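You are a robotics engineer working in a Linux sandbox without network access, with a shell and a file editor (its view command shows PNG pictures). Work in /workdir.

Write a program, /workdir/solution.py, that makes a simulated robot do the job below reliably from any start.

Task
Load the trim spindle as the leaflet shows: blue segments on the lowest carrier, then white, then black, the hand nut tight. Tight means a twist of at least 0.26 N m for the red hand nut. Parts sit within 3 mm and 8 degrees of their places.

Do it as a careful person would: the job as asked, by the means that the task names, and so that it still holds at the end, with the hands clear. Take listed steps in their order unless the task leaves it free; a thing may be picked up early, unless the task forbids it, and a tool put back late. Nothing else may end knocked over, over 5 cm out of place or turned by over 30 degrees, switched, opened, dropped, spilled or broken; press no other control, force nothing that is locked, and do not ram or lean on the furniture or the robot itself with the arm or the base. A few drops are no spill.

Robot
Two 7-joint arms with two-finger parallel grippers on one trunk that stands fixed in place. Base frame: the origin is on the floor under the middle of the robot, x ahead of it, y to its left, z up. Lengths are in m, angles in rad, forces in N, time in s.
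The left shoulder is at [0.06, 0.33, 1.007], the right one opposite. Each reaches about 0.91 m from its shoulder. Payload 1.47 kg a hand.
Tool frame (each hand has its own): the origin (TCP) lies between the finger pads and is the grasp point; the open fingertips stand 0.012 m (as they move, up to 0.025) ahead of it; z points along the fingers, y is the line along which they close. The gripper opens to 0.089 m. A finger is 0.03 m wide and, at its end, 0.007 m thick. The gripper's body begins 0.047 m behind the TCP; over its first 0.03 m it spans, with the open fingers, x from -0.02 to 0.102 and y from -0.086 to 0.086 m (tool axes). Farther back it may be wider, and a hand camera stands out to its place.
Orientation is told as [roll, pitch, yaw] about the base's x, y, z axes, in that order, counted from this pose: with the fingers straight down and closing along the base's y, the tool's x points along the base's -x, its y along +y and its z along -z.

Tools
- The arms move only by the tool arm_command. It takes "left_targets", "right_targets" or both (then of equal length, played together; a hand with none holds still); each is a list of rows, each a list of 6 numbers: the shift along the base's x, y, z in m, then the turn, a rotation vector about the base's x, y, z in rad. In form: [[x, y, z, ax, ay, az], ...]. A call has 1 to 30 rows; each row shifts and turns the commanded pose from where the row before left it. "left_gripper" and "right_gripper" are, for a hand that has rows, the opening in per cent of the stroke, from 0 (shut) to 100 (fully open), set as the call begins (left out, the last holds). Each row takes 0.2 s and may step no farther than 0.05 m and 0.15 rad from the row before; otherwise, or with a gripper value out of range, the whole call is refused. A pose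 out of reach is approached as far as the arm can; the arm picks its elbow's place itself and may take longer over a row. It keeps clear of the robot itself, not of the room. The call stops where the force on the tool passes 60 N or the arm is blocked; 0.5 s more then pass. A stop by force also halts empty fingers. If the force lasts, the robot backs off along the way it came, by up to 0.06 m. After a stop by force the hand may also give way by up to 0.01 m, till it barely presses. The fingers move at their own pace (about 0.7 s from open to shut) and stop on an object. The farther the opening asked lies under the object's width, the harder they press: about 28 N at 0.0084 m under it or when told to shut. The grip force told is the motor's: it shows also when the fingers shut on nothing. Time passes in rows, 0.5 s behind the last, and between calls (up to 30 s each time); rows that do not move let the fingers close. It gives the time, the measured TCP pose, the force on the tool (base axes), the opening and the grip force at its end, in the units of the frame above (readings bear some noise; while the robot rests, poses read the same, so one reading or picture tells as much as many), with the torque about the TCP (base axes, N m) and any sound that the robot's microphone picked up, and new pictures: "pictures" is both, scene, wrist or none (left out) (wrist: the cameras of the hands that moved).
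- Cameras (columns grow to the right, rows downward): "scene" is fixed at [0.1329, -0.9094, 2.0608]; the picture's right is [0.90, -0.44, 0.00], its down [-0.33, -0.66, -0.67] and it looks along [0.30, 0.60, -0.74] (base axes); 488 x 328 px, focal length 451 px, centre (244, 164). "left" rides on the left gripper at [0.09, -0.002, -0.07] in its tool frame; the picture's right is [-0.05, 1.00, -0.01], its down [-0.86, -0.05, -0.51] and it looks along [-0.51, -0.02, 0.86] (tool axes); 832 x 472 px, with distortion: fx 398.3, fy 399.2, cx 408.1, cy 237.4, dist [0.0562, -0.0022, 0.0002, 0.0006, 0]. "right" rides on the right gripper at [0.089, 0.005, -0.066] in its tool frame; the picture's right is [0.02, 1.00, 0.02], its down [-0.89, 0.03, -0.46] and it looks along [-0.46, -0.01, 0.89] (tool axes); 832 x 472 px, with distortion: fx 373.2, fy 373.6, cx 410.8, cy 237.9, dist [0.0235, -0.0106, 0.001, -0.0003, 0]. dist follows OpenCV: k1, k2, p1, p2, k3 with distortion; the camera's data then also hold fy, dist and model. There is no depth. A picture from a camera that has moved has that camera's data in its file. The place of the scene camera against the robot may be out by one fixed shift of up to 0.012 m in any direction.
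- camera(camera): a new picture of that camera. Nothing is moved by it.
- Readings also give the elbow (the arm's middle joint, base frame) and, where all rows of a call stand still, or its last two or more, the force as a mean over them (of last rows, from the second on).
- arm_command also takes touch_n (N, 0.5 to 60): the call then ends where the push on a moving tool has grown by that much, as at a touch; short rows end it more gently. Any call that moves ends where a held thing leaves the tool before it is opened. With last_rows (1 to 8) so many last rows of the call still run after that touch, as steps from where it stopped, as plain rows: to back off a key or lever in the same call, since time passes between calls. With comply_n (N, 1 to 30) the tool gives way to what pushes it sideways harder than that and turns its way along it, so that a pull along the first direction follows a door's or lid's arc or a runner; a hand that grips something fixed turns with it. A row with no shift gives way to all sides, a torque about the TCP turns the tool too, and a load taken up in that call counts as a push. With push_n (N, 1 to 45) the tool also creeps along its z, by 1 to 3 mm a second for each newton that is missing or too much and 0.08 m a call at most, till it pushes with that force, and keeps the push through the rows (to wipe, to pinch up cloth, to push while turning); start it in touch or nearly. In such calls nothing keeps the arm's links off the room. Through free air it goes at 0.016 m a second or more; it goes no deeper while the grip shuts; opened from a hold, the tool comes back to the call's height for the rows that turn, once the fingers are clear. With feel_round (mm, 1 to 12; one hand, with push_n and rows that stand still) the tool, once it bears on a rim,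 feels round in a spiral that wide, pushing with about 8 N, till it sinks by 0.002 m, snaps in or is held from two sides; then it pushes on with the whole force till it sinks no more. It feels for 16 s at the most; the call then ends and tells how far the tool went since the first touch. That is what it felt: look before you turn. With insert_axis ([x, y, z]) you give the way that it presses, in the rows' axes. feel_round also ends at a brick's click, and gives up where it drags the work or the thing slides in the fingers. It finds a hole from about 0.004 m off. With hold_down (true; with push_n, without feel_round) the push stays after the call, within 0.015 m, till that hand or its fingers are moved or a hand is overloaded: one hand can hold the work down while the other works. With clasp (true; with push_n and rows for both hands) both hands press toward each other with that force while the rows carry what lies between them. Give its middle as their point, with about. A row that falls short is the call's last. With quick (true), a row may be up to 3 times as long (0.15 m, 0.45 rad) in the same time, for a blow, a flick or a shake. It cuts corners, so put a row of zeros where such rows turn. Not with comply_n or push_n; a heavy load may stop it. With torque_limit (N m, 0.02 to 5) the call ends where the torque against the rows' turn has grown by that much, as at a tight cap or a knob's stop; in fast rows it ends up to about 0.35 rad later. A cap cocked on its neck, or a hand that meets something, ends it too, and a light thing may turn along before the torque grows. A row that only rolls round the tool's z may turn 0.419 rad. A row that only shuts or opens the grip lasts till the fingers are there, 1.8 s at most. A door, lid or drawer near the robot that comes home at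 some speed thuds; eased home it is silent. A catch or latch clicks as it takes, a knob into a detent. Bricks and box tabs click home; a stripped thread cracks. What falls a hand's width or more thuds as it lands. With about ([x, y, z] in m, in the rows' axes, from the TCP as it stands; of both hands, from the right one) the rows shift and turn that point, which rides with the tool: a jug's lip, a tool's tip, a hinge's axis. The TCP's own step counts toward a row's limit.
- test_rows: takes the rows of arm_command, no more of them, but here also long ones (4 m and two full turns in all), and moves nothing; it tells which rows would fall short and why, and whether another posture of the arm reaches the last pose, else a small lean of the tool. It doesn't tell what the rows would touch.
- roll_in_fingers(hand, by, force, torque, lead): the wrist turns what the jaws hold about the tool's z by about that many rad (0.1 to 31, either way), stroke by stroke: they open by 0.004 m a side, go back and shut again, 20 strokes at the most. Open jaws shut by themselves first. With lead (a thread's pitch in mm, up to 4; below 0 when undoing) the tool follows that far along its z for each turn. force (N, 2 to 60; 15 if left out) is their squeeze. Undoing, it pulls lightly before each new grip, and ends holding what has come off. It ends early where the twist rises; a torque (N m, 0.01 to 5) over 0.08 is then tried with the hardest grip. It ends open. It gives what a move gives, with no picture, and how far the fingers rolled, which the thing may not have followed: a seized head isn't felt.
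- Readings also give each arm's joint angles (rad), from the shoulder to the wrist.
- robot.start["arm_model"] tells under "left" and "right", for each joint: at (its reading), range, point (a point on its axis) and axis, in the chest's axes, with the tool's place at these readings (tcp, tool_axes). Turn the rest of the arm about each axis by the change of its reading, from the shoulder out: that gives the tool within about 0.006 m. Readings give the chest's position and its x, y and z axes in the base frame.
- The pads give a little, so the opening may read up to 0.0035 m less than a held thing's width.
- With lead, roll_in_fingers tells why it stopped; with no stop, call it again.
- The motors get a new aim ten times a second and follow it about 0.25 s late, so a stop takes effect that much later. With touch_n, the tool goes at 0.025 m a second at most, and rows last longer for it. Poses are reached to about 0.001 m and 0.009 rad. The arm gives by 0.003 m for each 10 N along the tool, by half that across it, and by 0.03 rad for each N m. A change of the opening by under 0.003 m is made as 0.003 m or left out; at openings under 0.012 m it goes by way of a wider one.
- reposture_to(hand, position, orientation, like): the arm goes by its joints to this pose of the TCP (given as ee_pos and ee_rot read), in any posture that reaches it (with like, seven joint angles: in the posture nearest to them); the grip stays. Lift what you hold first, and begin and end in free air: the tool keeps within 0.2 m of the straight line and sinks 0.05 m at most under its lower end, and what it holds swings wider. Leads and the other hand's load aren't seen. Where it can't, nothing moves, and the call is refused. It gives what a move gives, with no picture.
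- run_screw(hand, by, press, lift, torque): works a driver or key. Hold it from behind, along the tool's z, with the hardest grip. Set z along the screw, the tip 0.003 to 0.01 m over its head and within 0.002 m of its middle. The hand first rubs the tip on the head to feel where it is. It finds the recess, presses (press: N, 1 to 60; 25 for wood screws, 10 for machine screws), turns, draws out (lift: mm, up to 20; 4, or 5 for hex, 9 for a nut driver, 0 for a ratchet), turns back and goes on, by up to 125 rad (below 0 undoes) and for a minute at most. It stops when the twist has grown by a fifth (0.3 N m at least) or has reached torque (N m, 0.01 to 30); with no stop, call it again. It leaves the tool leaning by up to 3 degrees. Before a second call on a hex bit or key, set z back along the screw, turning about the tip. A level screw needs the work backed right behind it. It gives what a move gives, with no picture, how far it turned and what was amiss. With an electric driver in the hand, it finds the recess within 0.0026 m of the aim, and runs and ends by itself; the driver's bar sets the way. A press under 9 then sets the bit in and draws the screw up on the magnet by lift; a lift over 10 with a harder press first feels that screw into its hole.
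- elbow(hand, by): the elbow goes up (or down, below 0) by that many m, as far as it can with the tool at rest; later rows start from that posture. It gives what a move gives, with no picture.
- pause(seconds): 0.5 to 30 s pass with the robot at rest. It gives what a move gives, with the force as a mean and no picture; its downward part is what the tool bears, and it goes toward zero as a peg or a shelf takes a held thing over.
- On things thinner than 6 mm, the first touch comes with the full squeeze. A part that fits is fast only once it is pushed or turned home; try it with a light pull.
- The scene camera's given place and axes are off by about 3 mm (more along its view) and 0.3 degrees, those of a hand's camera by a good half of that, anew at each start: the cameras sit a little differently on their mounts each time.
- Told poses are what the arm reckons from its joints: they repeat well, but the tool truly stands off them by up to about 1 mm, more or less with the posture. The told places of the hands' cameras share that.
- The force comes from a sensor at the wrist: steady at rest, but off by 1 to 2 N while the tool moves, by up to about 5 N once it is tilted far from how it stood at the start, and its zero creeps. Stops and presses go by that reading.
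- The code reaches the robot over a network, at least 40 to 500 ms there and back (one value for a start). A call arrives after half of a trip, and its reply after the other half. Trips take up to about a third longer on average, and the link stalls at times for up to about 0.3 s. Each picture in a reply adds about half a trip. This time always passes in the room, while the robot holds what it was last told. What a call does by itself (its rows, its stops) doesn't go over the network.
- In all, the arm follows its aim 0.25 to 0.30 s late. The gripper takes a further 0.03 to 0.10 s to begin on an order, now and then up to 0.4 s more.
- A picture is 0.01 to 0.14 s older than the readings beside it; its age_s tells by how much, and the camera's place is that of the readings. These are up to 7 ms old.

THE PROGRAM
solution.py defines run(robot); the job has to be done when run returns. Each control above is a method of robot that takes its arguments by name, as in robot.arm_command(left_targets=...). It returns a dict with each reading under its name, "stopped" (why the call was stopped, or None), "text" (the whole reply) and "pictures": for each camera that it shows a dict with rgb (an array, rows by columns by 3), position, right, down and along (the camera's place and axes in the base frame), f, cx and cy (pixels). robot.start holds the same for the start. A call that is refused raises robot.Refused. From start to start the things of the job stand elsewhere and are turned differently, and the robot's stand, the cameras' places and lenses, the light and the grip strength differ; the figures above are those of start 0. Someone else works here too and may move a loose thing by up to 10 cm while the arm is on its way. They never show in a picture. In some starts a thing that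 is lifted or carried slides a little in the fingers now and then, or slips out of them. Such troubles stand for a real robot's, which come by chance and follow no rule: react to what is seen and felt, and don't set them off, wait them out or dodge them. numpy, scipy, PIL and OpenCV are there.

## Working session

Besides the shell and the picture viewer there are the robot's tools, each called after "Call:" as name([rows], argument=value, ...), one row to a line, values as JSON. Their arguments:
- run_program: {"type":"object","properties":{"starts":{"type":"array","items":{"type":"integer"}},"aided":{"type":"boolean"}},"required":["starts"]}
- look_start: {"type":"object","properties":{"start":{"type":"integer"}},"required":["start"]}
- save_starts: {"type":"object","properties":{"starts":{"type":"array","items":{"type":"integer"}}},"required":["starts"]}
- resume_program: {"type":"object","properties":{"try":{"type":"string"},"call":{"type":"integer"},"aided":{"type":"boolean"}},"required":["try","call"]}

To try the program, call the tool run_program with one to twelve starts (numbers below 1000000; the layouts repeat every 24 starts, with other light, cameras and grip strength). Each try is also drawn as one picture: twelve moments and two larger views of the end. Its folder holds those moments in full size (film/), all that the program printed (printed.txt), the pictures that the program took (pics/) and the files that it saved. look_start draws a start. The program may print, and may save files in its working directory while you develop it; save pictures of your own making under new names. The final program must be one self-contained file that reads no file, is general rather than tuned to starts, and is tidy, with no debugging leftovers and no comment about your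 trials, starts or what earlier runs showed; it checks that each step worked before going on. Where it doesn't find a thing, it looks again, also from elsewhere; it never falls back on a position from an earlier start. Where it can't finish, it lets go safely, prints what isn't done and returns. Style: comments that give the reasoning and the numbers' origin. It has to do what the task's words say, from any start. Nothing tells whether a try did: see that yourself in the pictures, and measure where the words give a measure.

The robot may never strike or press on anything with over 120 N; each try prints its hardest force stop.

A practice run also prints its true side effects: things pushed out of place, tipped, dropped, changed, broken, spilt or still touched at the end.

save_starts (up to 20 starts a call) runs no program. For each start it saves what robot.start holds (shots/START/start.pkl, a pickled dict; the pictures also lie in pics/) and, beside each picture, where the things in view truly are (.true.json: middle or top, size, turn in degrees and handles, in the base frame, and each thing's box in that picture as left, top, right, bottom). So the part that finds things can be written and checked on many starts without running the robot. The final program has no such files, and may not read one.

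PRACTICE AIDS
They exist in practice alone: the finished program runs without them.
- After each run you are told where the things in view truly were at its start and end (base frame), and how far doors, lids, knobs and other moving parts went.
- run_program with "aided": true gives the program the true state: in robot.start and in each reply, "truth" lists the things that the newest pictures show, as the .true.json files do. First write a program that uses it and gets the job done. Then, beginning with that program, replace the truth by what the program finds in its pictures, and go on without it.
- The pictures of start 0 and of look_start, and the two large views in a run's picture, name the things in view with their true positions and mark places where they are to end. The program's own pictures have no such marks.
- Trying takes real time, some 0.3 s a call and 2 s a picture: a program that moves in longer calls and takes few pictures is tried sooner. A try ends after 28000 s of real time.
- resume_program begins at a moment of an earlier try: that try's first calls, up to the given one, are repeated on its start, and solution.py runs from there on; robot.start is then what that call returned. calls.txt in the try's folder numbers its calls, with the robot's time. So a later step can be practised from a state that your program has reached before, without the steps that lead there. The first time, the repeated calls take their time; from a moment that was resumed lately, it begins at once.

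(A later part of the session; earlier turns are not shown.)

```bash
cd /workdir; cat src/f_job.py
```

```text
# ----------------------------------------------------------------------------- the job

# Where each camera looks straight down from, as (ahead, inward) from its shoulder. From
# 0.4 m up, the first round covers all that the arms reach; the second sees it from elsewhere.
LOOKOUTS = ([(0.54, 0.01), (0.70, 0.02), (0.70, 0.25), (0.54, 0.25)],
            [(0.48, 0.12), (0.62, 0.30), (0.77, 0.14), (0.64, -0.04)])
EASY_REACH = 0.6        # from the shoulder, as seen from above, for an upright tool
SNUG = 0.15             # N m: well under the twist that turns the loose stand along
TIGHT = 0.34            # N m: the 0.26 asked for, and the 0.08 by which readings jitter
PATIENCE = 12           # setbacks in a row, or moves without a part seated, before giving up


class Unfinished(Exception):
    """There is no way on."""


class Job:
    def __init__(self, robot):
        self.robot = robot
        self.hands = [Hand(robot, name) for name in HANDS]
        self.scene = None
        self.tight = False

    # ----- getting about

    def make_way_for(self, hand):
        for other in self.hands:
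            if other is not hand:
                other.park()

    def heights(self, hand, way, obstacles, opening):
        """The least height of the tool at each pose of a way, for 8 mm of clearance."""
        points = np.vstack([hand_points(opening), *([hand.held.hull()] if hand.held else [])])
        return np.array([T[2, 3] + obstacles.lack(hand, T, points) + 8 * MM for T in way])

    def fly(self, hand, goal):
        """Take the hand to a pose aloft, over everything. An empty one opens fully."""
        self.make_way_for(hand)
        scene, across = self.scene, np.array([hand.T, *hand.way(hand.T, goal, 0.02)])
        levels = [self.heights(hand, across, Obstacles(scene, scene.parts, 14 * MM, slope),
                               STROKE).max() for slope in (Obstacles.STEEP, Obstacles.GENTLE)]
        level = next((z for z in np.clip(levels, scene.aloft, None) if z < scene.aloft + 0.1
                      and hand.reaches(at_height(across, z), -4).all()), scene.aloft)
        corners = [at_height(T, max(level, T[2, 3])) for T in (hand.T, goal)]
        hand.go(*corners, goal, opening=None if hand.held else STROKE)

    def low_way(self, hand, goal):
        """Poses that take a held part round things rather than over them, and no higher than
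        it must go, so that it has not far to fall should it slip."""
        scene = self.scene
        straight = np.array([hand.T, *hand.way(hand.T, goal, max(apart(hand.T, goal) / 30, 0.005))])
        t = np.linspace(0, 1, len(straight))[:, None]
        bulges = [(0, 0, 0)] + [polar(r, k * QUARTER / 2, 0) for r in (0.07, 0.14) for k in range(8)
                                if r < apart(hand.T, goal)]
        floor = scene.bench + 0.05      # the fingertips pass over any segment
        for slope in (Obstacles.STEEP, Obstacles.GENTLE):
            obstacles, ways = Obstacles(scene, scene.parts, 8 * MM, slope), []
            for bulge in bulges:
                way = straight.copy()
                way[:, :3, 3] += 27 / 4 * t ** 2 * (1 - t) * bulge      # widest at two thirds
                z = self.heights(hand, way, obstacles, round(hand.read("width"), 3)).clip(floor)
                z[[0, -1]] = np.maximum(z[[0, -1]], way[[0, -1], 2, 3])
                z = ndimage.maximum_filter1d(z, 3)
                way = at_height(way, np.minimum(np.maximum.accumulate(z),   # up once, down once
                                                np.maximum.accumulate(z[::-1])[::-1]))
                if (z.max() < scene.aloft + 0.05 and hand.reaches(way, -4).all()
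                        and (scene.clear[cells_of(way[:, :3, 3])].all() or not any(bulge))):
                    ways.append(way)
            if ways:
                return min(ways, key=lambda way: apart(way[1:], way[:-1])
                           @ (way[1:, 2, 3] - scene.bench) ** 2)
        return at_height(straight, max(scene.aloft, goal[2, 3]))

    def carry(self, hand, place):
        """Bring the held part to a pose in free air. The hand feels its way, since someone may
        have moved things after they were last seen."""
        goal = place @ inv(hand.held.T)
        way = self.low_way(hand, goal)
        LOG("way", len(way), apart(way[1:], way[:-1]).sum(), np.round((way[::3, 2, 3] - self.scene.bench) * 1e3).astype(int))
        if hand.go(*way, goal, rests=0, touch_n=10):
            self.scene.mishaps.append(goal)
            raise Setback(f"the {hand.held} met something on its way")

    def rise(self, hand):
        if hand.T[2, 3] < self.scene.aloft - 5 * MM:
            hand.go(at_height(hand.T, self.scene.aloft))

    # ----- looking

    def lookouts(self, spots, bench):
        for hand in sorted(self.hands, key=lambda hand: hand.parked):
            self.make_way_for(hand)
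            x, y, _ = hand.shoulder
            for ahead, inward in spots:
                hand.go(hand.looking_down(x + ahead, y - np.sign(y) * inward, bench + 0.39))
                yield hand, hand.look()

    def get_acquainted(self):
        """Find the parts, their scale and the bench's height, and true up the cameras."""
        for hand in self.hands:
            hand.park()
        looks = []
        for spots in LOOKOUTS:
            for hand, view in self.lookouts(spots, BENCH_GUESS):
                looks.append((hand, view))
                views = [view for _, view in looks]
                if self.scene:
                    self.scene.observe(view)
                elif len(views) > 1 and (carrier := triangulate_carrier(views)):
                    self.scene = Scene(carrier)
                    for earlier in views[::-1]:
                        self.scene.observe(earlier)
            if self.scene and self.scene.stand and not self.scene.missing():
                break
        scene = self.scene
        if not scene or not scene.stand:
            raise Unfinished("the stand and its carriers are not to be seen")
        LOG("tri", self.scene.bench, self.scene.scale, self.scene.missing())
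        first, second = sorted(self.hands, key=lambda hand: hand.parked)
        for hand in first, second:
            height = self.feel_bench(hand)
            if hand is first:
                scene.set_bench(height)
            hand.sag = height - scene.bench
            own = [view.moved(pose((0, 0, -hand.sag))) for by, view in looks if by is hand]
            own += self.look_around(self.crowded_place(hand), hand)
            hand.mount = true_mount(own, scene.loose)
            for view in own:
                view.camera = view.camera @ hand.mount
            looks = [look for look in looks if look[0] is not hand] + [(hand, view) for view in own]
        scene.rescale([view for _, view in looks])
        scene.forget_sightings()
        LOG("felt", self.scene.bench, self.scene.scale, second.sag)

    def feel_bench(self, hand):
        """The bench's height, by a light touch at the roomiest place in reach."""
        scene, opening = self.scene, 0.02
        room = depth_in(scene.work_area() & ~covered(scene.parts, 0))[::8, ::8].ravel()
        tools = poses_at(MAP[::8, ::8].reshape(-1, 2), scene.bench + fingertip(opening), [np.pi])
        obstacles = Obstacles(scene, scene.parts, 10 * MM, Obstacles.STEEP)
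        tried = []
        for T in tools[np.argsort(-room)[:300], 0] @ DOWN:
            if (hand.reaches(at_height(T, scene.aloft), 30) and all(apart(T, U) > 0.04 for U in tried)
                    and obstacles.admit(hand, raised(T, 2 * MM), hand_points(opening))):
                tried.append(T)
                self.fly(hand, at_height(T, scene.aloft))
                hand.go(raised(T, 0.04), opening=opening, pace=0.025)
                touched = hand.go(raised(T, -0.012), touch_n=3, pace=0.005)
                height = hand.T[2, 3] - fingertip(opening)
                self.rise(hand)
                if touched and height < scene.bench + 8 * MM:      # else it met a part
                    return height
        raise Unfinished("the bench is not to be felt")

    def crowded_place(self, hand):
        """The part that has most others round it, of those in easy reach."""
        places = np.array([part.T[:2, 3] for part in self.scene.loose])
        crowd = np.exp(-np.linalg.norm(places[:, None] - places, axis=2) / 0.1).sum(1)
        too_far = (np.linalg.norm(places - hand.shoulder[:2], axis=1) - EASY_REACH).clip(0)
        return places[np.argmax(crowd - 20 * too_far)]

    def look_around(self, place, hand=None):
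        """Close pictures of a place from three sides, by this hand or else the nearer one."""
        hand = hand or min(self.hands, key=lambda hand: np.linalg.norm(place - hand.shoulder[:2]))
        way = place - hand.shoulder[:2]
        spot = hand.shoulder[:2] + way * min(1, EASY_REACH / np.linalg.norm(way))
        views = []
        for turn in np.arctan2(-way[1], -way[0]) + np.array([-2, 0, 2]):
            self.fly(hand, pose((*spot, self.scene.aloft), (0, 0, turn)) @ DOWN)
            views.append(hand.look())
        return views

    def find_everything(self):
        """Look over the bench, from one place after the other, till the spindle and all the
        parts are found. What turns up in a new place may have fallen, and gets a close look."""
        scene = self.scene
        scene.forget_sightings()
        for spots in LOOKOUTS:
            known, views = list(scene.loose), []
            for _, view in self.lookouts(spots, scene.bench):
                views.append(view)
                scene.observe(view)
                if scene.complete():
                    break
            new = [part for part in scene.loose if part not in known]
            for part in new:
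                scene.loose.remove(part)
                self.examine(part)
            if scene.missing():
                views += self.look_around(scene.stand.T[:2, 3])
            area = np.vstack(scene.footprints)[:, :2]
            for shape, colour in scene.missing():   # a part may bounce a good 10 cm
                finds = scene.find_fallen(Part(shape, np.eye(4), scene.scale, colour), views,
                                          area.min(0) - 0.12, area.max(0) + 0.12)
                LOG("coarse", [(round(s, 2), np.round(p.T[:3, 3], 3).tolist()) for s, p in finds[:3]])
                guesses = [part for k, (support, part) in enumerate(finds) if support
                           and all(apart(part.T, better.T) > 0.05 for _, better in finds[:k])]
                any(self.examine(guess) for guess in guesses[:3])
            if scene.complete():
                return

    def examine(self, guess):
        """Look closely for a fallen part round a guessed place. Returns whether it is there."""
        place = guess.T[:2, 3]
        finds = self.scene.find_fallen(guess, self.look_around(place), place - 0.09, place + 0.09)
        LOG("examine", guess, [round(s, 2) for s, p in finds[:4]], *[p.T for s, p in finds[:1]])
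        if not finds or finds[0][0] < SUPPORTED + 0.05:
            return False
        self.scene.note_fallen(finds[0][1])
        return True

    def inspect_spindle(self):
        """Look at the spindle from aloft, across two corners of its post. This tells how the
        post is turned, and how high the parts on top sit."""
        scene, views = self.scene, []
        tools = [at_height(scene.stand.T @ yawed((k + 0.5) * QUARTER) @ pose((-0.02, 0, 0)) @ DOWN,
                           scene.aloft) for k in range(4)]
        for _ in range(2):
            choices = [(hand, T) for hand in self.hands for T in tools if hand.reaches(T, 5)]
            if not choices:
                raise Setback("the stand is out of reach")
            hand, T = min(choices, key=lambda c: 30 * c[0].parked + len(c[0].way(c[0].T, c[1])))
            tools = [other for other in tools if other is not T]
            self.fly(hand, T)
            view, before = hand.look(), scene.stand.T
            if not scene.track_spindle(view) or apart(before, scene.stand.T) > 0.01:
                raise Setback("the stand has been moved")
            # The pictures disagree a little on where the spindle is; the last one holds.
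            views = [earlier.moved(scene.stand.T @ inv(before)) for earlier in views] + [view]
        post = scene.stand.at(scene.stand.T)
        fit_upright(post, views, scene.stack)
        turn = wrap(yaw_of(post.T) - yaw_of(scene.stand.T), QUARTER)
        LOG("post", turn / DEG, [round(wrap(yaw_of(c.T) - yaw_of(post.T), QUARTER) / DEG, 1) for c in scene.carriers])
        if not scene.stack or abs(turn) < 6 * DEG:      # the carriers' slack allows no more
            scene.stand.T, scene.stand.seen_from = scene.stand.T @ yawed(turn), 0
        for part in scene.top_tier:
            self.check_seated(part, views)

    def check_seated(self, part, views):
        """Take a part off the books of the spindle unless the pictures show it in its seat.
        A segment is too small for one picture to tell its height."""
        scene, seen = self.scene, part.at(part.T)
        others = [other for other in [scene.stand, *scene.stack] if other is not part]
        doubt = (spread(xy=1.5, z=2 * (len(views) > 1), tilt=4, yaw=3) if part.shape is Segment
                 else spread(xy=1, z=5, tilt=1, yaw=3 * (part.shape is Carrier)))
        support = fit(seen, views, doubt, others)
        LOG("seated", part, support, inv(part.T) @ seen.T)
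        if support < SUPPORTED - 0.05 or not is_seated(seen.T, part.T):
            scene.stack.remove(part)
            raise Setback(f"the {part} is not in its seat")
        if part.shape is Carrier:
            part.T = at_height(levelled(seen.T), part.T[2, 3])

    # ----- handling

    def confirm(self, part, view):
        """See that a part still is where the plan has it, and find its place exactly."""
        scene, planned, colour = self.scene, part.T, part.colour
        scene.observe(view)
        seen = part.at(part.T)
        others = [other for other in [scene.stand, *scene.stack] if other is not part]
        if part in scene.loose and fit_upright(seen, [view], others) < SUPPORTED - 0.05:
            scene.loose.remove(part)
        if (part not in scene.parts or part.colour != colour or apart(seen.T, planned) > 6 * MM
                or abs(yaw_of(inv(planned) @ seen.T)) > 8 * DEG):
            raise Setback(f"the {part} is not where it was")
        part.T = seen.T

    def take(self, move):
        """Look at a part once more from above, and grip it."""
        scene, (part, hand, grip) = self.scene, move[:3]
        self.fly(hand, scene.overlooking(part.T @ grip.approach))
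        if not part.astray:             # that has just been seen from three sides
            self.confirm(part, hand.look())
        goal = part.T @ grip.approach
        above = np.ptp(part.hull()[:, 2]) - part.size(TIP_HEIGHT[part.shape]) + 0.015
        lifting = part in scene.loose
        if lifting:                     # should the grip fail, it has to be looked for anew
            scene.loose.remove(part)
        hand.go(at_height(goal, scene.aloft), raised(goal, above), opening=grip.opening, pace=0.025)
        scene.mishaps.append(goal)
        if hand.go(goal, touch_n=6, pace=0.005) and hand.T[2, 3] > goal[2, 3] + 3 * MM:
            raise Setback(f"the fingers met something on their way to the {part}")
        hand.jaws(0)
        if abs(hand.read("width") - grip.width) > 4 * MM:
            hand.jaws(grip.opening)
            raise Setback(f"the fingers have no proper hold of the {part}")
        scene.mishaps.pop()
        held = inv(hand.T) @ goal @ inv(grip.T)
        held[1, 3] = inv(grip.T)[1, 3]  # the jaws have centred it
        hand.held = part.at(held) if lifting else None

    def let_go(self, hand):
        """Open the fingers just clear of the part. Returns it, where it then is."""
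        part, hand.held = hand.held.at(hand.T @ hand.held.T), None
        hand.jaws(hand.read("width") + 8 * MM)
        return part

    def look_at_held(self, hand):
        """A picture, in which the held part is found anew: it may have slid in the fingers."""
        view, held = hand.look(), hand.held
        turns = held.shape is not Nut
        still, slid = held.at(held.T), held.at(held.T)
        supports = [fit(still, [view.from_tool()], spread(xy=1.2, z=0.5, tilt=0.5, yaw=2 * turns)),
                    fit(slid, [view.from_tool()], spread(xy=3, z=3, tilt=5, yaw=4 * turns)) - 0.03]
        hand.held = (still, slid)[np.argmax(supports)]
        LOG("held", held, np.round(supports, 2), inv(held.T) @ hand.held.T)
        return view

    def set_down(self, hand, place):
        self.carry(hand, raised(place, 0.025))
        self.look_at_held(hand)
        hand.go(raised(place @ inv(hand.held.T), -4 * MM), touch_n=4, pace=0.005)
        part = self.let_go(hand)
        # Unless it went upright onto the bench itself, it has to be looked for.
        if tilt_of(part.T) < 8 * DEG and part.T[2, 3] < self.scene.bench + 4 * MM:
            self.scene.loose.append(part.at(at_height(levelled(part.T), self.scene.bench)))
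        self.rise(hand)

    def slide_stand(self, move):
        """The stand weighs about what a hand may lift, so it is slid. Raising the hand by
        2.5 mm takes some 8 N, half its weight, off the bench."""
        hand = move.hand
        self.take(move)
        before = hand.T
        goal = at_height(move.place @ move.grip.T, before[2, 3])
        try:
            hand.go(raised(before, 2.5 * MM))
            hand.go(raised(goal, 2.5 * MM), touch_n=25, pace=0.005)
            hand.go(at_height(hand.T, before[2, 3]))
        finally:
            hand.jaws(move.grip.opening)
        self.scene.move_spindle(at_height(levelled(hand.T @ inv(before) @ move.part.T),
                                          move.part.T[2, 3]) @ inv(move.part.T))
        self.rise(hand)

    def line_up(self, hand, seat, height):
        """Hold the part at this height over its seat, by a picture that shows both. Returns
        the tool's pose for the part in its seat."""
        scene = self.scene
        self.carry(hand, raised(scene.top.T @ seat, height))
        for _ in range(3):
            view, before = self.look_at_held(hand), scene.top.T
            found = scene.track_spindle(view)
            if not found or apart(before, scene.top.T) > 8 * MM:
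                raise Setback("the stand has been moved")
            goal = scene.top.T @ seat @ inv(hand.held.T)
            if tilt_of(hand.T @ hand.held.T) > 12 * DEG or apart(goal, hand.T) > 12 * MM:
                raise Setback(f"the {hand.held} has slid too far in the fingers")
            if apart(goal, hand.T) < 3 * MM and tilt_of(hand.T @ hand.held.T) < 2 * DEG:
                break
            hand.go(raised(goal, height), touch_n=8)
        return goal

    def seat_segment(self, hand, seat):
        goal = self.line_up(hand, seat, 0.02)
        # The arm's error is alike through one descent, so the second leg makes it good.
        if not hand.go(raised(goal, 9 * MM), touch_n=4, pace=0.004):
            hand.go(raised(goal, 5.5 * MM), raised(goal, -3 * MM), touch_n=4, pace=0.002)
        LOG("down", hand.held, hand.reading["stopped"] is not None, inv(goal) @ hand.T)
        if hand.T[2, 3] - goal[2, 3] > 6 * MM:
            raise Setback(f"the {hand.held} met something over its pocket")
        if hand.T[2, 3] - goal[2, 3] > 1.7 * MM:        # half the pocket's depth
            hand.command([STILL] * 2, push_n=5, feel_round=3, insert_axis=[0, 0, -1])
            LOG("felt", hand.held, hand.reading["stopped"], inv(goal) @ hand.T)
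        self.leave_seated(hand, seat, 0.03)

    def seat_carrier(self, hand, seat):
        stand = self.scene.stand
        stud_top, shoulder = stand.points([(0, 0, Stand.height), (0, 0, Stand.shoulder)])[:, 2]
        seat_z = (self.scene.top.T @ seat)[2, 3]
        goal = self.line_up(hand, seat, stud_top - seat_z + 0.01)
        # The stud would meet the palm, 47 mm behind the TCP, before the lowest carrier is
        # home. That one slides the last bit down the post by itself.
        end = at_height(goal, max(goal[2, 3] - 2 * MM, stud_top - 0.044))
        if not hand.go(raised(goal, shoulder - seat_z + 6 * MM), touch_n=6, pace=0.005):
            hand.go(raised(goal, shoulder - seat_z + 2 * MM), end, touch_n=8, pace=0.005)
        for twist in (0, 0, 4, -8):     # it may catch on the stud, and again on the post's end
            LOG("down", hand.held, hand.reading["stopped"], inv(goal) @ hand.T)
            if hand.T[2, 3] < end[2, 3] + 8 * MM:
                return self.leave_seated(hand, seat, self.scene.aloft - hand.T[2, 3])
            if twist:
                hand.command([[0, 0, 2 * MM, 0, 0, twist * DEG]])
            hand.command([STILL] * 2, push_n=8, feel_round=3, insert_axis=[0, 0, -1])
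        raise Setback("the carrier doesn't go down the post")

    def leave_seated(self, hand, seat, height):
        """Let go, back off by this height, and see that the part sits."""
        scene, seated = self.scene, self.scene.top.T @ seat
        part = self.let_go(hand)
        if apart(part.T, seated) > 3 * MM:      # feeling for the seat has dragged the stand
            scene.move_spindle(pose((*(part.T - seated)[:2, 3], 0)))
        part.T = scene.top.T @ seat
        scene.stack.append(part)
        hand.go(raised(hand.T, height))
        view = hand.look()
        scene.track_spindle(view)
        self.check_seated(part, [view])
        self.rise(hand)

    def seat_nut(self, hand, seat):
        stud = self.scene.stand.points((0, 0, Stand.height))[2] - (self.scene.top.T @ seat)[2, 3]
        goal = self.line_up(hand, seat, stud + 0.01)
        hand.go(raised(goal, stud + 3 * MM), goal, touch_n=3, pace=0.003)
        LOG("down", hand.held, hand.reading["stopped"], inv(goal) @ hand.T)
        hand.command([STILL] * 2, push_n=6, feel_round=3)
        LOG("felt", hand.held, hand.reading["stopped"], inv(goal) @ hand.T)
        nut, hand.held = hand.held, None
        for _ in range(6):              # each call makes nearly three of at most twelve turns
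            snug = hand.roll(30, torque=SNUG)
            LOG("roll", nut, (hand.reading["stopped"], hand.reading.get("fingers rolled")), inv(goal) @ hand.T)
            if snug:
                break
        hand.go(raised(hand.T, 0.03))
        view = hand.look()
        nut = nut.at(self.scene.top.T @ seat)
        self.scene.stack.append(nut)
        self.scene.track_spindle(view)
        self.check_seated(nut, [view])
        self.rise(hand)

    def unscrew(self, hand):
        """Take off a nut that has not run down to its seat."""
        for _ in range(6):
            hand.roll(-30)
            LOG("undo", hand.reading["stopped"], hand.reading.get("fingers rolled"), hand.read("width"), hand.T)
            if hand.read("gripper_force") > 1:  # the fingers stay shut on what has come off
                return hand.jaws(0)
        hand.held = None
        raise Unfinished("the nut is stuck on the stud")

    def tighten(self):
        scene, nut = self.scene, self.scene.stack[-1]
        choices = [(hand, grip) for grip in seating_grips(nut) for hand in self.hands
                   if hand.reaches(at_height(nut.T @ grip.T, scene.aloft), 5)]
        if not choices:
            raise Unfinished("the nut is out of reach")
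        hand, grip = min(choices, key=lambda c: 9 * c[0].parked + abs(c[0].posture(nut.T @ c[1].T)[2] - 1))
        zero = hand.read("wrist_torque")[2]
        self.take(Move(nut, hand, grip, None, None))
        # The twist grows by 0.05 N m a step. If seven steps don't do it, the stand is
        # turning along, and has to be pressed onto the bench.
        twists, lowest = [0, 0, 0], hand.T[2, 3] - 5 * MM
        for press in [{}] * 7 + [{"push_n": 10, "hold_down": True}] * 7:
            hand.command([[0, 0, 0, 0, 0, -0.025]] * 2, **press)
            twists.append(hand.read("wrist_torque")[2] - zero)
            self.tight = np.mean(twists[-3:]) > TIGHT
            if self.tight or hand.T[2, 3] < lowest:     # the pads may slide down the nut
                break
        LOG("twists", np.round(twists[3:], 2))
        hand.jaws(grip.opening)
        hand.go(raised(hand.T, 0.05))

    # ----- the whole

    def plan(self):
        scene = self.scene
        if scene.missing():
            self.find_everything()
        (shape, colour), _ = scene.wanted()
        if not any((part.shape, part.colour) == (shape, colour) for part in scene.loose):
            raise Unfinished(f"no {colour} {shape.name} is to be found")
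        careful, bold = (Planner(scene, self.hands, bold) for bold in (False, True))
        move = (careful.tidy_one() or bold.tidy_one() or careful.stand_move() or bold.stand_move()
                or careful.seat_one() or bold.seat_one() or careful.ready_one() or bold.ready_one()
                or bold.make_room())
        if not move:
            raise Unfinished(f"no {colour} {shape.name} can be brought to its seat")
        return move

    def step(self):
        scene = self.scene
        if len(scene.stack) == sum(KIT.values()):
            return self.tighten()
        move = self.plan()
        if move.seat is not None and move.part.shape is not Segment:
            self.inspect_spindle()
            move = self.plan()
        LOG("MOVE", move)
        if move.part not in scene.loose:
            return self.slide_stand(move)
        on_stud = move.part.shape is Nut and apart(move.part.T, scene.stand.T) < 5 * MM
        self.take(move)
        if on_stud:
            self.unscrew(move.hand)
        if move.seat is None:
            return self.set_down(move.hand, move.place)
        seating = {Segment: self.seat_segment, Carrier: self.seat_carrier, Nut: self.seat_nut}
        seating[move.part.shape](move.hand, move.seat)

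    def empty_hands(self):
        """Take the hands aloft, after setting down whatever they hold."""
        for hand in self.hands:
            self.rise(hand)
            if hand.held:
                place = Planner(self.scene, self.hands, True).resting_place(hand)
                self.fly(hand, at_height(place @ inv(hand.held.T), self.scene.aloft))
                self.set_down(hand, place)

    def work(self):
        self.get_acquainted()
        best, idle, upset = 0, 0, False
        while not self.tight:
            try:
                if upset:
                    self.empty_hands()
                    self.find_everything()
                    upset = False
                self.step()
            except (Setback, self.robot.Refused) as setback:
                print(f"Setback: {setback}.")
                upset = True
            idle = 0 if len(self.scene.stack) > best else idle + 1
            best = max(best, len(self.scene.stack))
            if idle > PATIENCE:
                raise Unfinished("too many tries have brought nothing")


def run(robot):
    job = Job(robot)
    try:
        job.work()
        print("The spindle is loaded and its nut is tight.")
    except (Unfinished, Setback, robot.Refused) as reason:
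        print(f"Not finished: {reason}.")
    for hand in job.hands:
        hand.park()
```

```bash
cd /workdir; cat src/c_arm.py src/d_scene.py
```

```text
# ---------------------------------------------------------------------------- the arms
# From the robot's arm model: shoulder to elbow, elbow to wrist, the angle between that
# line and the forearm's own axis, and the wrist's place behind and beside the TCP.
UPPER_ARM, FOREARM, FOREARM_KINK = 0.2976, 0.3511, 0.2227
WRIST_BEHIND, WRIST_BESIDE = 0.2468, 0.076
REACH = 0.644           # shoulder to wrist; the straight arm is 0.649
ROLL_RANGE = 2.85       # the last joint's 3.05, less 0.2 for where the arm puts its elbow
HOME_JOINTS = [0, -0.7, 0, 2.4, 0, 1.4, 0]  # drawn in, the elbow up, every twist at mid range
STILL = [0.0] * 6


class Setback(Exception):
    """A step went wrong. Things are then looked at afresh, and the rest is planned anew."""


class Hand:
    def __init__(self, robot, name):
        self.robot, self.name, self.reading = robot, name, robot.start
        self.shoulder = np.add(robot.start["chest position"],
                               robot.start["arm_model"][name]["point"][0])
        self.mount = np.eye(4)          # the camera's true pose, in its told one
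        self.sag = 0.0                  # how much lower the tool is than the arm reckons
        self.held = None                # the part in the fingers, posed in the tool frame
        self.parked = False

    def read(self, what):
        return self.reading[f"{self.name}_{what}"]

    @property
    def T(self):
        turn = Rotation.from_euler("xyz", self.read("ee_rot")).as_rotvec()
        return raised(pose(self.read("ee_pos"), turn), -self.sag) @ DOWN

    def posture(self, T):
        """For tool poses, with the elbow up: the wrist's place, the forearm's direction, and
        the last joint's roll, which is 0 with the camera turned away from the shoulder."""
        x, z = T[..., :3, 0], T[..., :3, 2]
        behind = T[..., :3, 3] - WRIST_BEHIND * z - self.shoulder
        forearm = unit(behind * (1, 1, 0))
        for _ in range(4):              # wrist and forearm depend on each other
            beside = unit(np.cross(z, np.cross(forearm, z)))
            wrist = behind - WRIST_BESIDE * beside
            span = np.linalg.norm(wrist, axis=-1, keepdims=True)
            cosine = (span ** 2 + FOREARM ** 2 - UPPER_ARM ** 2) / (2 * span * FOREARM)
            rise = np.arcsin(wrist[..., 2:] / span) - np.arccos(cosine.clip(-1, 1)) - FOREARM_KINK
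            forearm = unit(wrist * (1, 1, 0)) * np.cos(rise) + np.sin(rise) * (0, 0, 1)
        roll = np.arctan2((np.cross(x, beside) * z).sum(-1), (x * beside).sum(-1))
        return wrist + self.shoulder, forearm, roll

    def reaches(self, T, spare):
        """Whether tool poses are in reach, with that many mm and a third as many degrees to
        spare. The wrist must stay bent: a straight one flips over at any sideways move."""
        wrist, forearm, roll = self.posture(T)
        return ((np.linalg.norm(wrist - self.shoulder, axis=-1) < REACH - spare * MM)
                & ((forearm * T[..., :3, 2]).sum(-1) < np.cos((14 + spare / 3) * DEG))
                & (abs(roll) < ROLL_RANGE - spare / 3 * DEG))

    def forearm_points(self, T):
        """The underside of wrist and forearm, which come low when the tool leans."""
        wrist, forearm, _ = self.posture(T)
        along, across = np.mgrid[-0.25:0.06:0.012, -0.1:0.1:0.012].reshape(2, -1, 1)
        return wrist + along * forearm + across * unit(np.cross(forearm, (0, 0, 1))) - (0, 0, 0.06)

    def way(self, A, B, pace=0.04):
        """Poses on the straight way from A to B, a row apart. The tool turns that way round
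        which keeps the last joint off its stops."""
        yaws = [yaw_of(T @ DOWN) for T in (A, B)]
        leans = [turn_of(T @ DOWN @ yawed(-yaw)) for T, yaw in zip((A, B), yaws)]
        roll = self.posture(B)[2] - self.posture(A)[2]
        turn = roll + wrap(yaws[1] - yaws[0] - roll)
        shift, lean = (B - A)[:3, 3], leans[1] - leans[0]
        count = 1 + int(max(np.linalg.norm(shift) / pace,
                            (abs(turn) + np.linalg.norm(lean)) / 0.14))
        return [pose(A[:3, 3] + t * shift, leans[0] + t * lean) @ yawed(yaws[0] + t * turn) @ DOWN
                for t in np.linspace(0, 1, count + 1)[1:]]

    def command(self, rows, opening=None, **options):
        """Play rows. Returns why they stopped early, if they did."""
        if opening is not None:
            options[f"{self.name}_gripper"] = float(min(100 * opening / STROKE, 100))
        for first in range(0, len(rows), 30):
            options[f"{self.name}_targets"] = np.array(rows[first:first + 30], float).tolist()
            self.reading, self.parked = self.robot.arm_command(**options), False
            if self.reading["stopped"]:
                break
        if self.held and "left the tool" in (self.reading["stopped"] or ""):
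            part, self.held = self.held, None
            raise Setback(f"the {part} slipped out of the fingers")
        return self.reading["stopped"]

    def go(self, *corners, pace=0.04, rests=2, **options):
        """Go by straight lines through these poses. The arm lags by a row or two, so it rests
        that long at each corner. Returns whether a touch ended it."""
        for _ in range(2):              # rows count from the aim, which a push leaves astray
            poses = [self.T]
            for corner in corners:
                poses += poses[-1:] * rests + self.way(poses[-1], corner, pace)
            poses = poses[rests:]
            rows = [[*(B - A)[:3, 3], *turn_of(B @ inv(A))] for A, B in zip(poses, poses[1:])]
            stopped = self.command(rows, **options)
            if stopped and "touch_n" not in options:
                raise Setback(f"the {self.name} arm {stopped}")
            corners, miss = corners[-1:], inv(corners[-1]) @ self.T
            if stopped or (np.linalg.norm(miss[:3, 3]) < 5 * MM
                           and np.linalg.norm(turn_of(miss)) < 3 * DEG):
                return bool(stopped)
            LOG("short", miss)
        raise Setback(f"the {self.name} arm fell short")

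    def jaws(self, opening):
        self.command([STILL], opening)

    def roll(self, angle, **limit):
        """Screw the nut on or off between the fingers. Returns whether the limit was reached."""
        self.reading = self.robot.roll_in_fingers(hand=self.name, by=angle,
                                                  lead=float(np.sign(angle) * Nut.pitch), **limit)
        return "rose to the torque" in (self.reading["stopped"] or "")

    def park(self):
        """Draw the arm in before its shoulder, out of the other's way. Going there by the
        joints also brings the elbow back up, away from the wall beside the bench."""
        if not self.parked:
            self.reading = self.robot.reposture_to(
                hand=self.name, position=(self.shoulder + (0.28, 0, 0.03)).tolist(),
                orientation=[0, 0, np.pi], like=HOME_JOINTS)
            self.parked = True

    def look(self):
        picture = self.robot.camera(camera=self.name)["pictures"][self.name]
        camera = raised(pose(picture["position"]), -self.sag)
        camera[:3, :3] = np.transpose([picture[axis] for axis in ("right", "down", "along")])
        return View(picture, camera @ self.mount, self.T, self.read("width"), self.held)

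    def looking_down(self, x, y, z):
        """The tool pose that puts the camera at this point, looking straight down. On its
        mount it is turned by 30 degrees toward the fingers."""
        return pose((x, y, z), (0, -30 * DEG, 0)) @ yawed(np.pi) @ DOWN @ pose((-0.09, 0, 0.07))
# -------------------------------------------------------------- what stands on the bench

CELL = 2 * MM
MAP = np.stack(np.mgrid[0.2:1.15:CELL, -0.75:0.85:CELL], axis=-1)   # all that the arms reach
KIT = {(Carrier, "red"): 3, (Nut, "red"): 1, **{(Segment, tier): 4 for tier in TIERS}}


def cells_of(points):
    index = np.rint((points[..., :2] - MAP[0, 0]) / CELL).astype(int)
    return tuple(index[..., k].clip(0, MAP.shape[k] - 1) for k in (0, 1))


def disc(radius):
    side = np.arange(-int(radius / CELL), int(radius / CELL) + 1) * CELL
    return (np.hypot(side, side[:, None]) <= radius + CELL / 4).astype(np.uint8)


def depth_in(mask):
    """For each cell, how far it lies inside the mask."""
    return cv2.distanceTransform(mask.astype(np.uint8), cv2.DIST_L2, 5) * CELL


def enclosed(clouds, margin):
    """The cells that lie within a margin of any of these clouds' convex outlines."""
    mask = np.zeros(MAP.shape[:2], np.uint8)
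    for points in clouds:
        corners = np.stack(cells_of(points)[::-1], axis=-1).astype(np.int32)
        cv2.fillConvexPoly(mask, cv2.convexHull(corners), 1)
    return cv2.dilate(mask, disc(margin)) > 0


def covered(parts, margin):
    return enclosed([part.hull() for part in parts], margin)


def is_seated(T, seat):
    """On a pocket's rim a segment would stand 3 mm high, or lean by 9 degrees."""
    return apart(T, seat) < 2.6 * MM and (T - seat)[2, 3] < 2 * MM and tilt_of(T) < 6 * DEG


class Scene:
    def __init__(self, carrier):
        self.bench, self.scale = carrier.T[2, 3], carrier.scale
        self.stand = None
        self.stack = []                 # what sits on the stand, in the order it was put on
        self.loose = [carrier]
        # The cells of the map that are known to be bench, with nothing on it but parts.
        self.clear = np.zeros(MAP.shape[:2], bool)
        self.footprints = []            # points over which parts have stood
        self.mishaps = []               # tool poses on the way to which something was met

    @property
    def parts(self):
        return self.loose + self.stack + ([self.stand] if self.stand else [])

    @property
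    def carriers(self):
        return [part for part in self.stack if part.shape is Carrier]

    @property
    def top(self):
        """The part that the next one goes onto."""
        return [self.stand, *self.carriers][-1]

    @property
    def top_tier(self):
        """The segments on the top carrier."""
        above = self.stack[self.stack.index(self.top) + 1:] if self.stack else []
        return [part for part in above if part.shape is Segment]

    @property
    def aloft(self):
        """The TCP's height at which the fingers pass 15 mm or more over the stud."""
        return self.bench + (Stand.height * self.scale + 40) * MM

    def overlooking(self, T):
        """The pose aloft from which the camera sees what the tool is to grip at T."""
        return at_height(T @ pose((0, 0, -0.08)), self.aloft)

    def set_bench(self, height):
        self.bench = height
        for part in self.parts:
            part.T = at_height(part.T, height)

    def rescale(self, views):
        """With the bench's height known, the carriers tell the set's scale."""
        scales = []
        for part in self.loose:
            showing = [view for view in views if view.sees(part.hull()).mean() > 0.9]
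            if part.shape is Carrier and fit(part, showing, spread(xy=3, scale=0.01)) > SUPPORTED:
                scales.append(part.scale)
        self.scale = np.median(scales or [self.scale])
        for part in self.parts:
            part.scale = self.scale

    def missing(self):
        kinds = [(part.shape, part.colour) for part in self.loose + self.stack]
        return [kind for kind, count in KIT.items() if kinds.count(kind) < count]

    def forget_sightings(self):
        for part in self.parts:
            part.seen_from = np.inf

    def complete(self):
        """Whether the stand has been seen since then, and no part is unaccounted for."""
        return self.stand.seen_from < np.inf and not self.missing()

    def wanted(self):
        """The kind of part that the leaflet asks for next, and the seats that are free for
        it, as poses relative to the top part."""
        tier, step = divmod(len(self.stack), 5)
        top = self.top
        if step:
            seats = [yawed(k * QUARTER) @ pose(top.size(Carrier.pocket)) for k in range(4)]
            return (Segment, TIERS[tier]), [seat for seat in seats if all(
                apart(top.T @ seat, part.T) > 0.02 for part in self.top_tier)]
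        seat = pose(top.size((0, 0, Carrier.height if tier else Stand.foot)))
        if tier == len(TIERS):
            return (Nut, "red"), [seat]
        # A carrier has some slack on the post, so it is squared to the post itself.
        return (Carrier, "red"), [seat @ yawed(yaw_of(self.stand.T) - yaw_of(top.T))]

    def work_area(self):
        """The clear cells among the parts. Beyond them a wall might pass for bench."""
        return self.clear & enclosed([np.vstack(self.footprints)], 0.02)

    def bare_in(self, view):
        if not self.clear.any():
            return bare_bench(view, self.loose[0].surround())
        known = (self.clear & ~covered(self.parts, 0.02))[::5, ::5]
        return bare_bench(view, np.insert(MAP[::5, ::5][known], 2, self.bench, axis=-1))

    def observe(self, view):
        """Take in what a picture shows: bare bench, parts, and places that parts have left."""
        bare = self.bare_in(view)
        pixels = view.project(np.insert(MAP, 2, self.bench, axis=-1))
        self.clear |= view.frames(pixels) & (view.sample(pixels, bare) > 0.5)
        if self.stack and view.sees(self.top.hull()).mean() > 0.7:
            if self.track_spindle(view, trust=False):
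                self.stand.seen_from = 0
        finds = find_parts(view, bare, self.bench, self.scale)
        noted = [self.note(find, view) for find in finds]
        self.loose = [part for part in self.loose if part in noted
                      or view.share(bare, part.points(part.shape.core)) < 0.6]
        self.footprints += [find.hull()[::8] for find in finds]
        # Edges, and the strips that parts hide, never show as bare.
        self.clear = cv2.morphologyEx((self.clear | covered(finds, 0.012)).astype(np.uint8),
                                      cv2.MORPH_CLOSE, disc(0.008)) > 0

    def note(self, find, view):
        """Enter a find, as the known part that lay there or as a new one."""
        find.seen_from = np.linalg.norm(find.middle() - view.camera[:3, 3])
        if find.shape is Stand:
            if self.stack:
                return None
            known = self.stand = self.stand or find
            self.loose = [part for part in self.loose if part.astray or not overlap(part, find)]
        elif any(overlap(find, part) for part in self.parts
                 if part is self.stand or part.astray and part.colour == find.colour):
            return None
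        else:
            there = [part for part in self.loose if overlap(part, find) and not part.astray]
            known = next((part for part in there if part.shape is find.shape), find)
            if known is find and any(part.shape.radius > find.shape.radius for part in there):
                return None             # a stretch of a larger part's rim
            self.loose = [part for part in self.loose if part not in there] + [known]
        if find.seen_from < known.seen_from or apart(find.T, known.T) > 6 * MM:
            turn = wrap(yaw_of(find.T) - yaw_of(known.T), find.shape.period or 2 * np.pi)
            known.T = pose(find.T[:3, 3], (0, 0, yaw_of(known.T) + turn * (find.shape is not Nut)))
            known.colour, known.seen_from = find.colour, find.seen_from
        return known

    def find_fallen(self, part, views, low, high):
        """Look for a part that may lie on others, askew or overturned: on the spindle, and
        between two corners on the bench. Returns supports and finds, the best first."""
        looks = [(view, bare, np.log(np.median(view.rgb[bare > 0], axis=0) + 10))
                 for view in views if (bare := self.bare_in(view)).any()]
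        axis = self.stand.T[:2, 3]
        boxes = [((*low, self.bench + 0.007), (*high, self.bench + 0.036)),
                 ((*axis - 0.08, self.top.T[2, 3] + 0.012), (*axis + 0.08, self.bench + 0.155))]
        guesses = [guess for box in boxes for guess in fallen_guesses(part, views, *box)]
        finds = []
        for _, T in sorted(guesses, key=lambda guess: -guess[0]):
            trial = part.at(T)
            near = [other for other in self.parts if apart(other.T, T) < 0.13]
            if showing := self.showing(trial, looks, near):
                for doubt in spread(xy=2, z=3, tilt=10, yaw=4), spread(xy=1, z=1, tilt=5, yaw=2):
                    support = fit(trial, showing, doubt, near)
                # One picture alone doesn't tell the height, and counts by half.
                finds.append((support * min(len(self.showing(trial, looks, near)) / 2, 1), trial))
                if len(finds) == 25:
                    break
        return sorted(finds, key=lambda find: -find[0])

    def showing(self, trial, looks, near):
        """The pictures that show a guessed part. There are none if it can't be there: inside
        another thing, or where they show bare bench, another colour or a known segment."""
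        core = trial.points(trial.shape.core)
        if (self.clear[cells_of(core)].mean() < 0.8
                or any(other.contains(core).mean() > 0.3 for other in near)):
            return []
        alike = [other for other in near if other.shape is trial.shape is Segment]
        views, unexplained = [], []
        for view, bare, bench in looks:
            seen = core[view.sees(core, near)]
            if len(seen) > 0.6 * len(core):
                colour = colour_name(np.median(view.shades(seen), axis=0) - bench)
                glare = trial.shape is Segment and colour == "white"
                if view.share(bare, seen) > 0.3 or colour != trial.colour and not glare:
                    return []
                views.append(view)
                unexplained.append(view.sees(2 * seen - view.camera[:3, 3], alike).mean())
        return views if views and np.mean(unexplained) > 0.4 else []

    def note_fallen(self, part):
        """Enter a fallen part: as seated if it has dropped into its seat, else as loose."""
        kind, seats = self.wanted()
        for seat in seats * (kind == (part.shape, part.colour)):
            seated = self.top.T @ seat
            turn = wrap(yaw_of(inv(seated) @ part.T), part.shape.period or DEG)
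            if is_seated(part.T, seated) and abs(turn) < 7 * DEG:
                return self.stack.append(part.at(seated))
        if tilt_of(part.T) < 8 * DEG and part.T[2, 3] < self.bench + 3 * MM:
            part.T = at_height(levelled(part.T), self.bench)
        else:
            part.astray = True
        self.loose.append(part)

    def track_spindle(self, view, trust=True):
        """Find the top part in a picture, and move the whole spindle along with it. From a
        picture not to be trusted for fine work, only a gross move is taken. Returns
        whether the spindle was found."""
        top = self.top
        others = [part for part in [self.stand, *self.stack] if part is not top]
        seen = top.at(top.T)
        # The arm's reckoning is out by up to 1 mm, with the posture, in height too.
        support = fit(seen, [view], spread(xy=3, z=trust, yaw=2 * (top.shape is Carrier)), others)
        LOG("track", support, inv(top.T) @ seen.T) if trust else 0
        if support < SUPPORTED - 0.04:
            trials = [top.at(T) for T in outline_matches(view, top.shape, top.T[2, 3], top.scale)]
            seen = next((trial for trial in trials[:4] if looks_like(trial, view) == top.colour
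                         and fit_upright(trial, [view], others) > SUPPORTED), None)
            if seen is None:
                return False
            turn = wrap(yaw_of(seen.T) - yaw_of(top.T), QUARTER)
            seen.T = pose(seen.T[:3, 3], (0, 0, yaw_of(top.T) + turn))
        if trust or apart(seen.T, top.T) > 6 * MM:
            self.move_spindle(seen.T @ inv(top.T))
        return True

    def move_spindle(self, change):
        for part in [self.stand, *self.stack]:
            part.T = change @ part.T


class Obstacles:
    """How high things reach over each cell of the map, widened by a margin. Of whatever is
    neither bench nor part only the outline is known, so it is taken to rise from there:
    steeply like a bottle, or gently like the leaflet, which leans back at 50 degrees."""
    STEEP, GENTLE = 6.0, 1.3

    def __init__(self, scene, parts, margin, slope):
        before_bench = ~np.maximum.accumulate(scene.clear) & (MAP[..., 0] < 0.6)
        depth = depth_in(~scene.clear & ~(before_bench & scene.clear.any(0)))
        heights = (depth > 0) * np.minimum(0.03 + slope * depth, 0.3)
        for part in parts:
            hull = part.hull()
            np.maximum.at(heights, cells_of(hull), hull[:, 2] - scene.bench)
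        self.top = scene.bench + cv2.dilate(heights, disc(margin))

    def lack(self, hand, T, points):
        """By how much the tool has to rise for the arm and these points of its frame to pass
        over everything. The fingers' shape is known best; what is behind them gets 5 mm more."""
        points = apply(T, points) - np.outer(points[:, 2] < -0.02, (0, 0, 5 * MM))
        points = np.vstack([points, hand.forearm_points(T)])
        return (self.top[cells_of(points)] - points[:, 2]).max()

    def admit(self, hand, T, points):
        return self.lack(hand, T, points) < -MM
```

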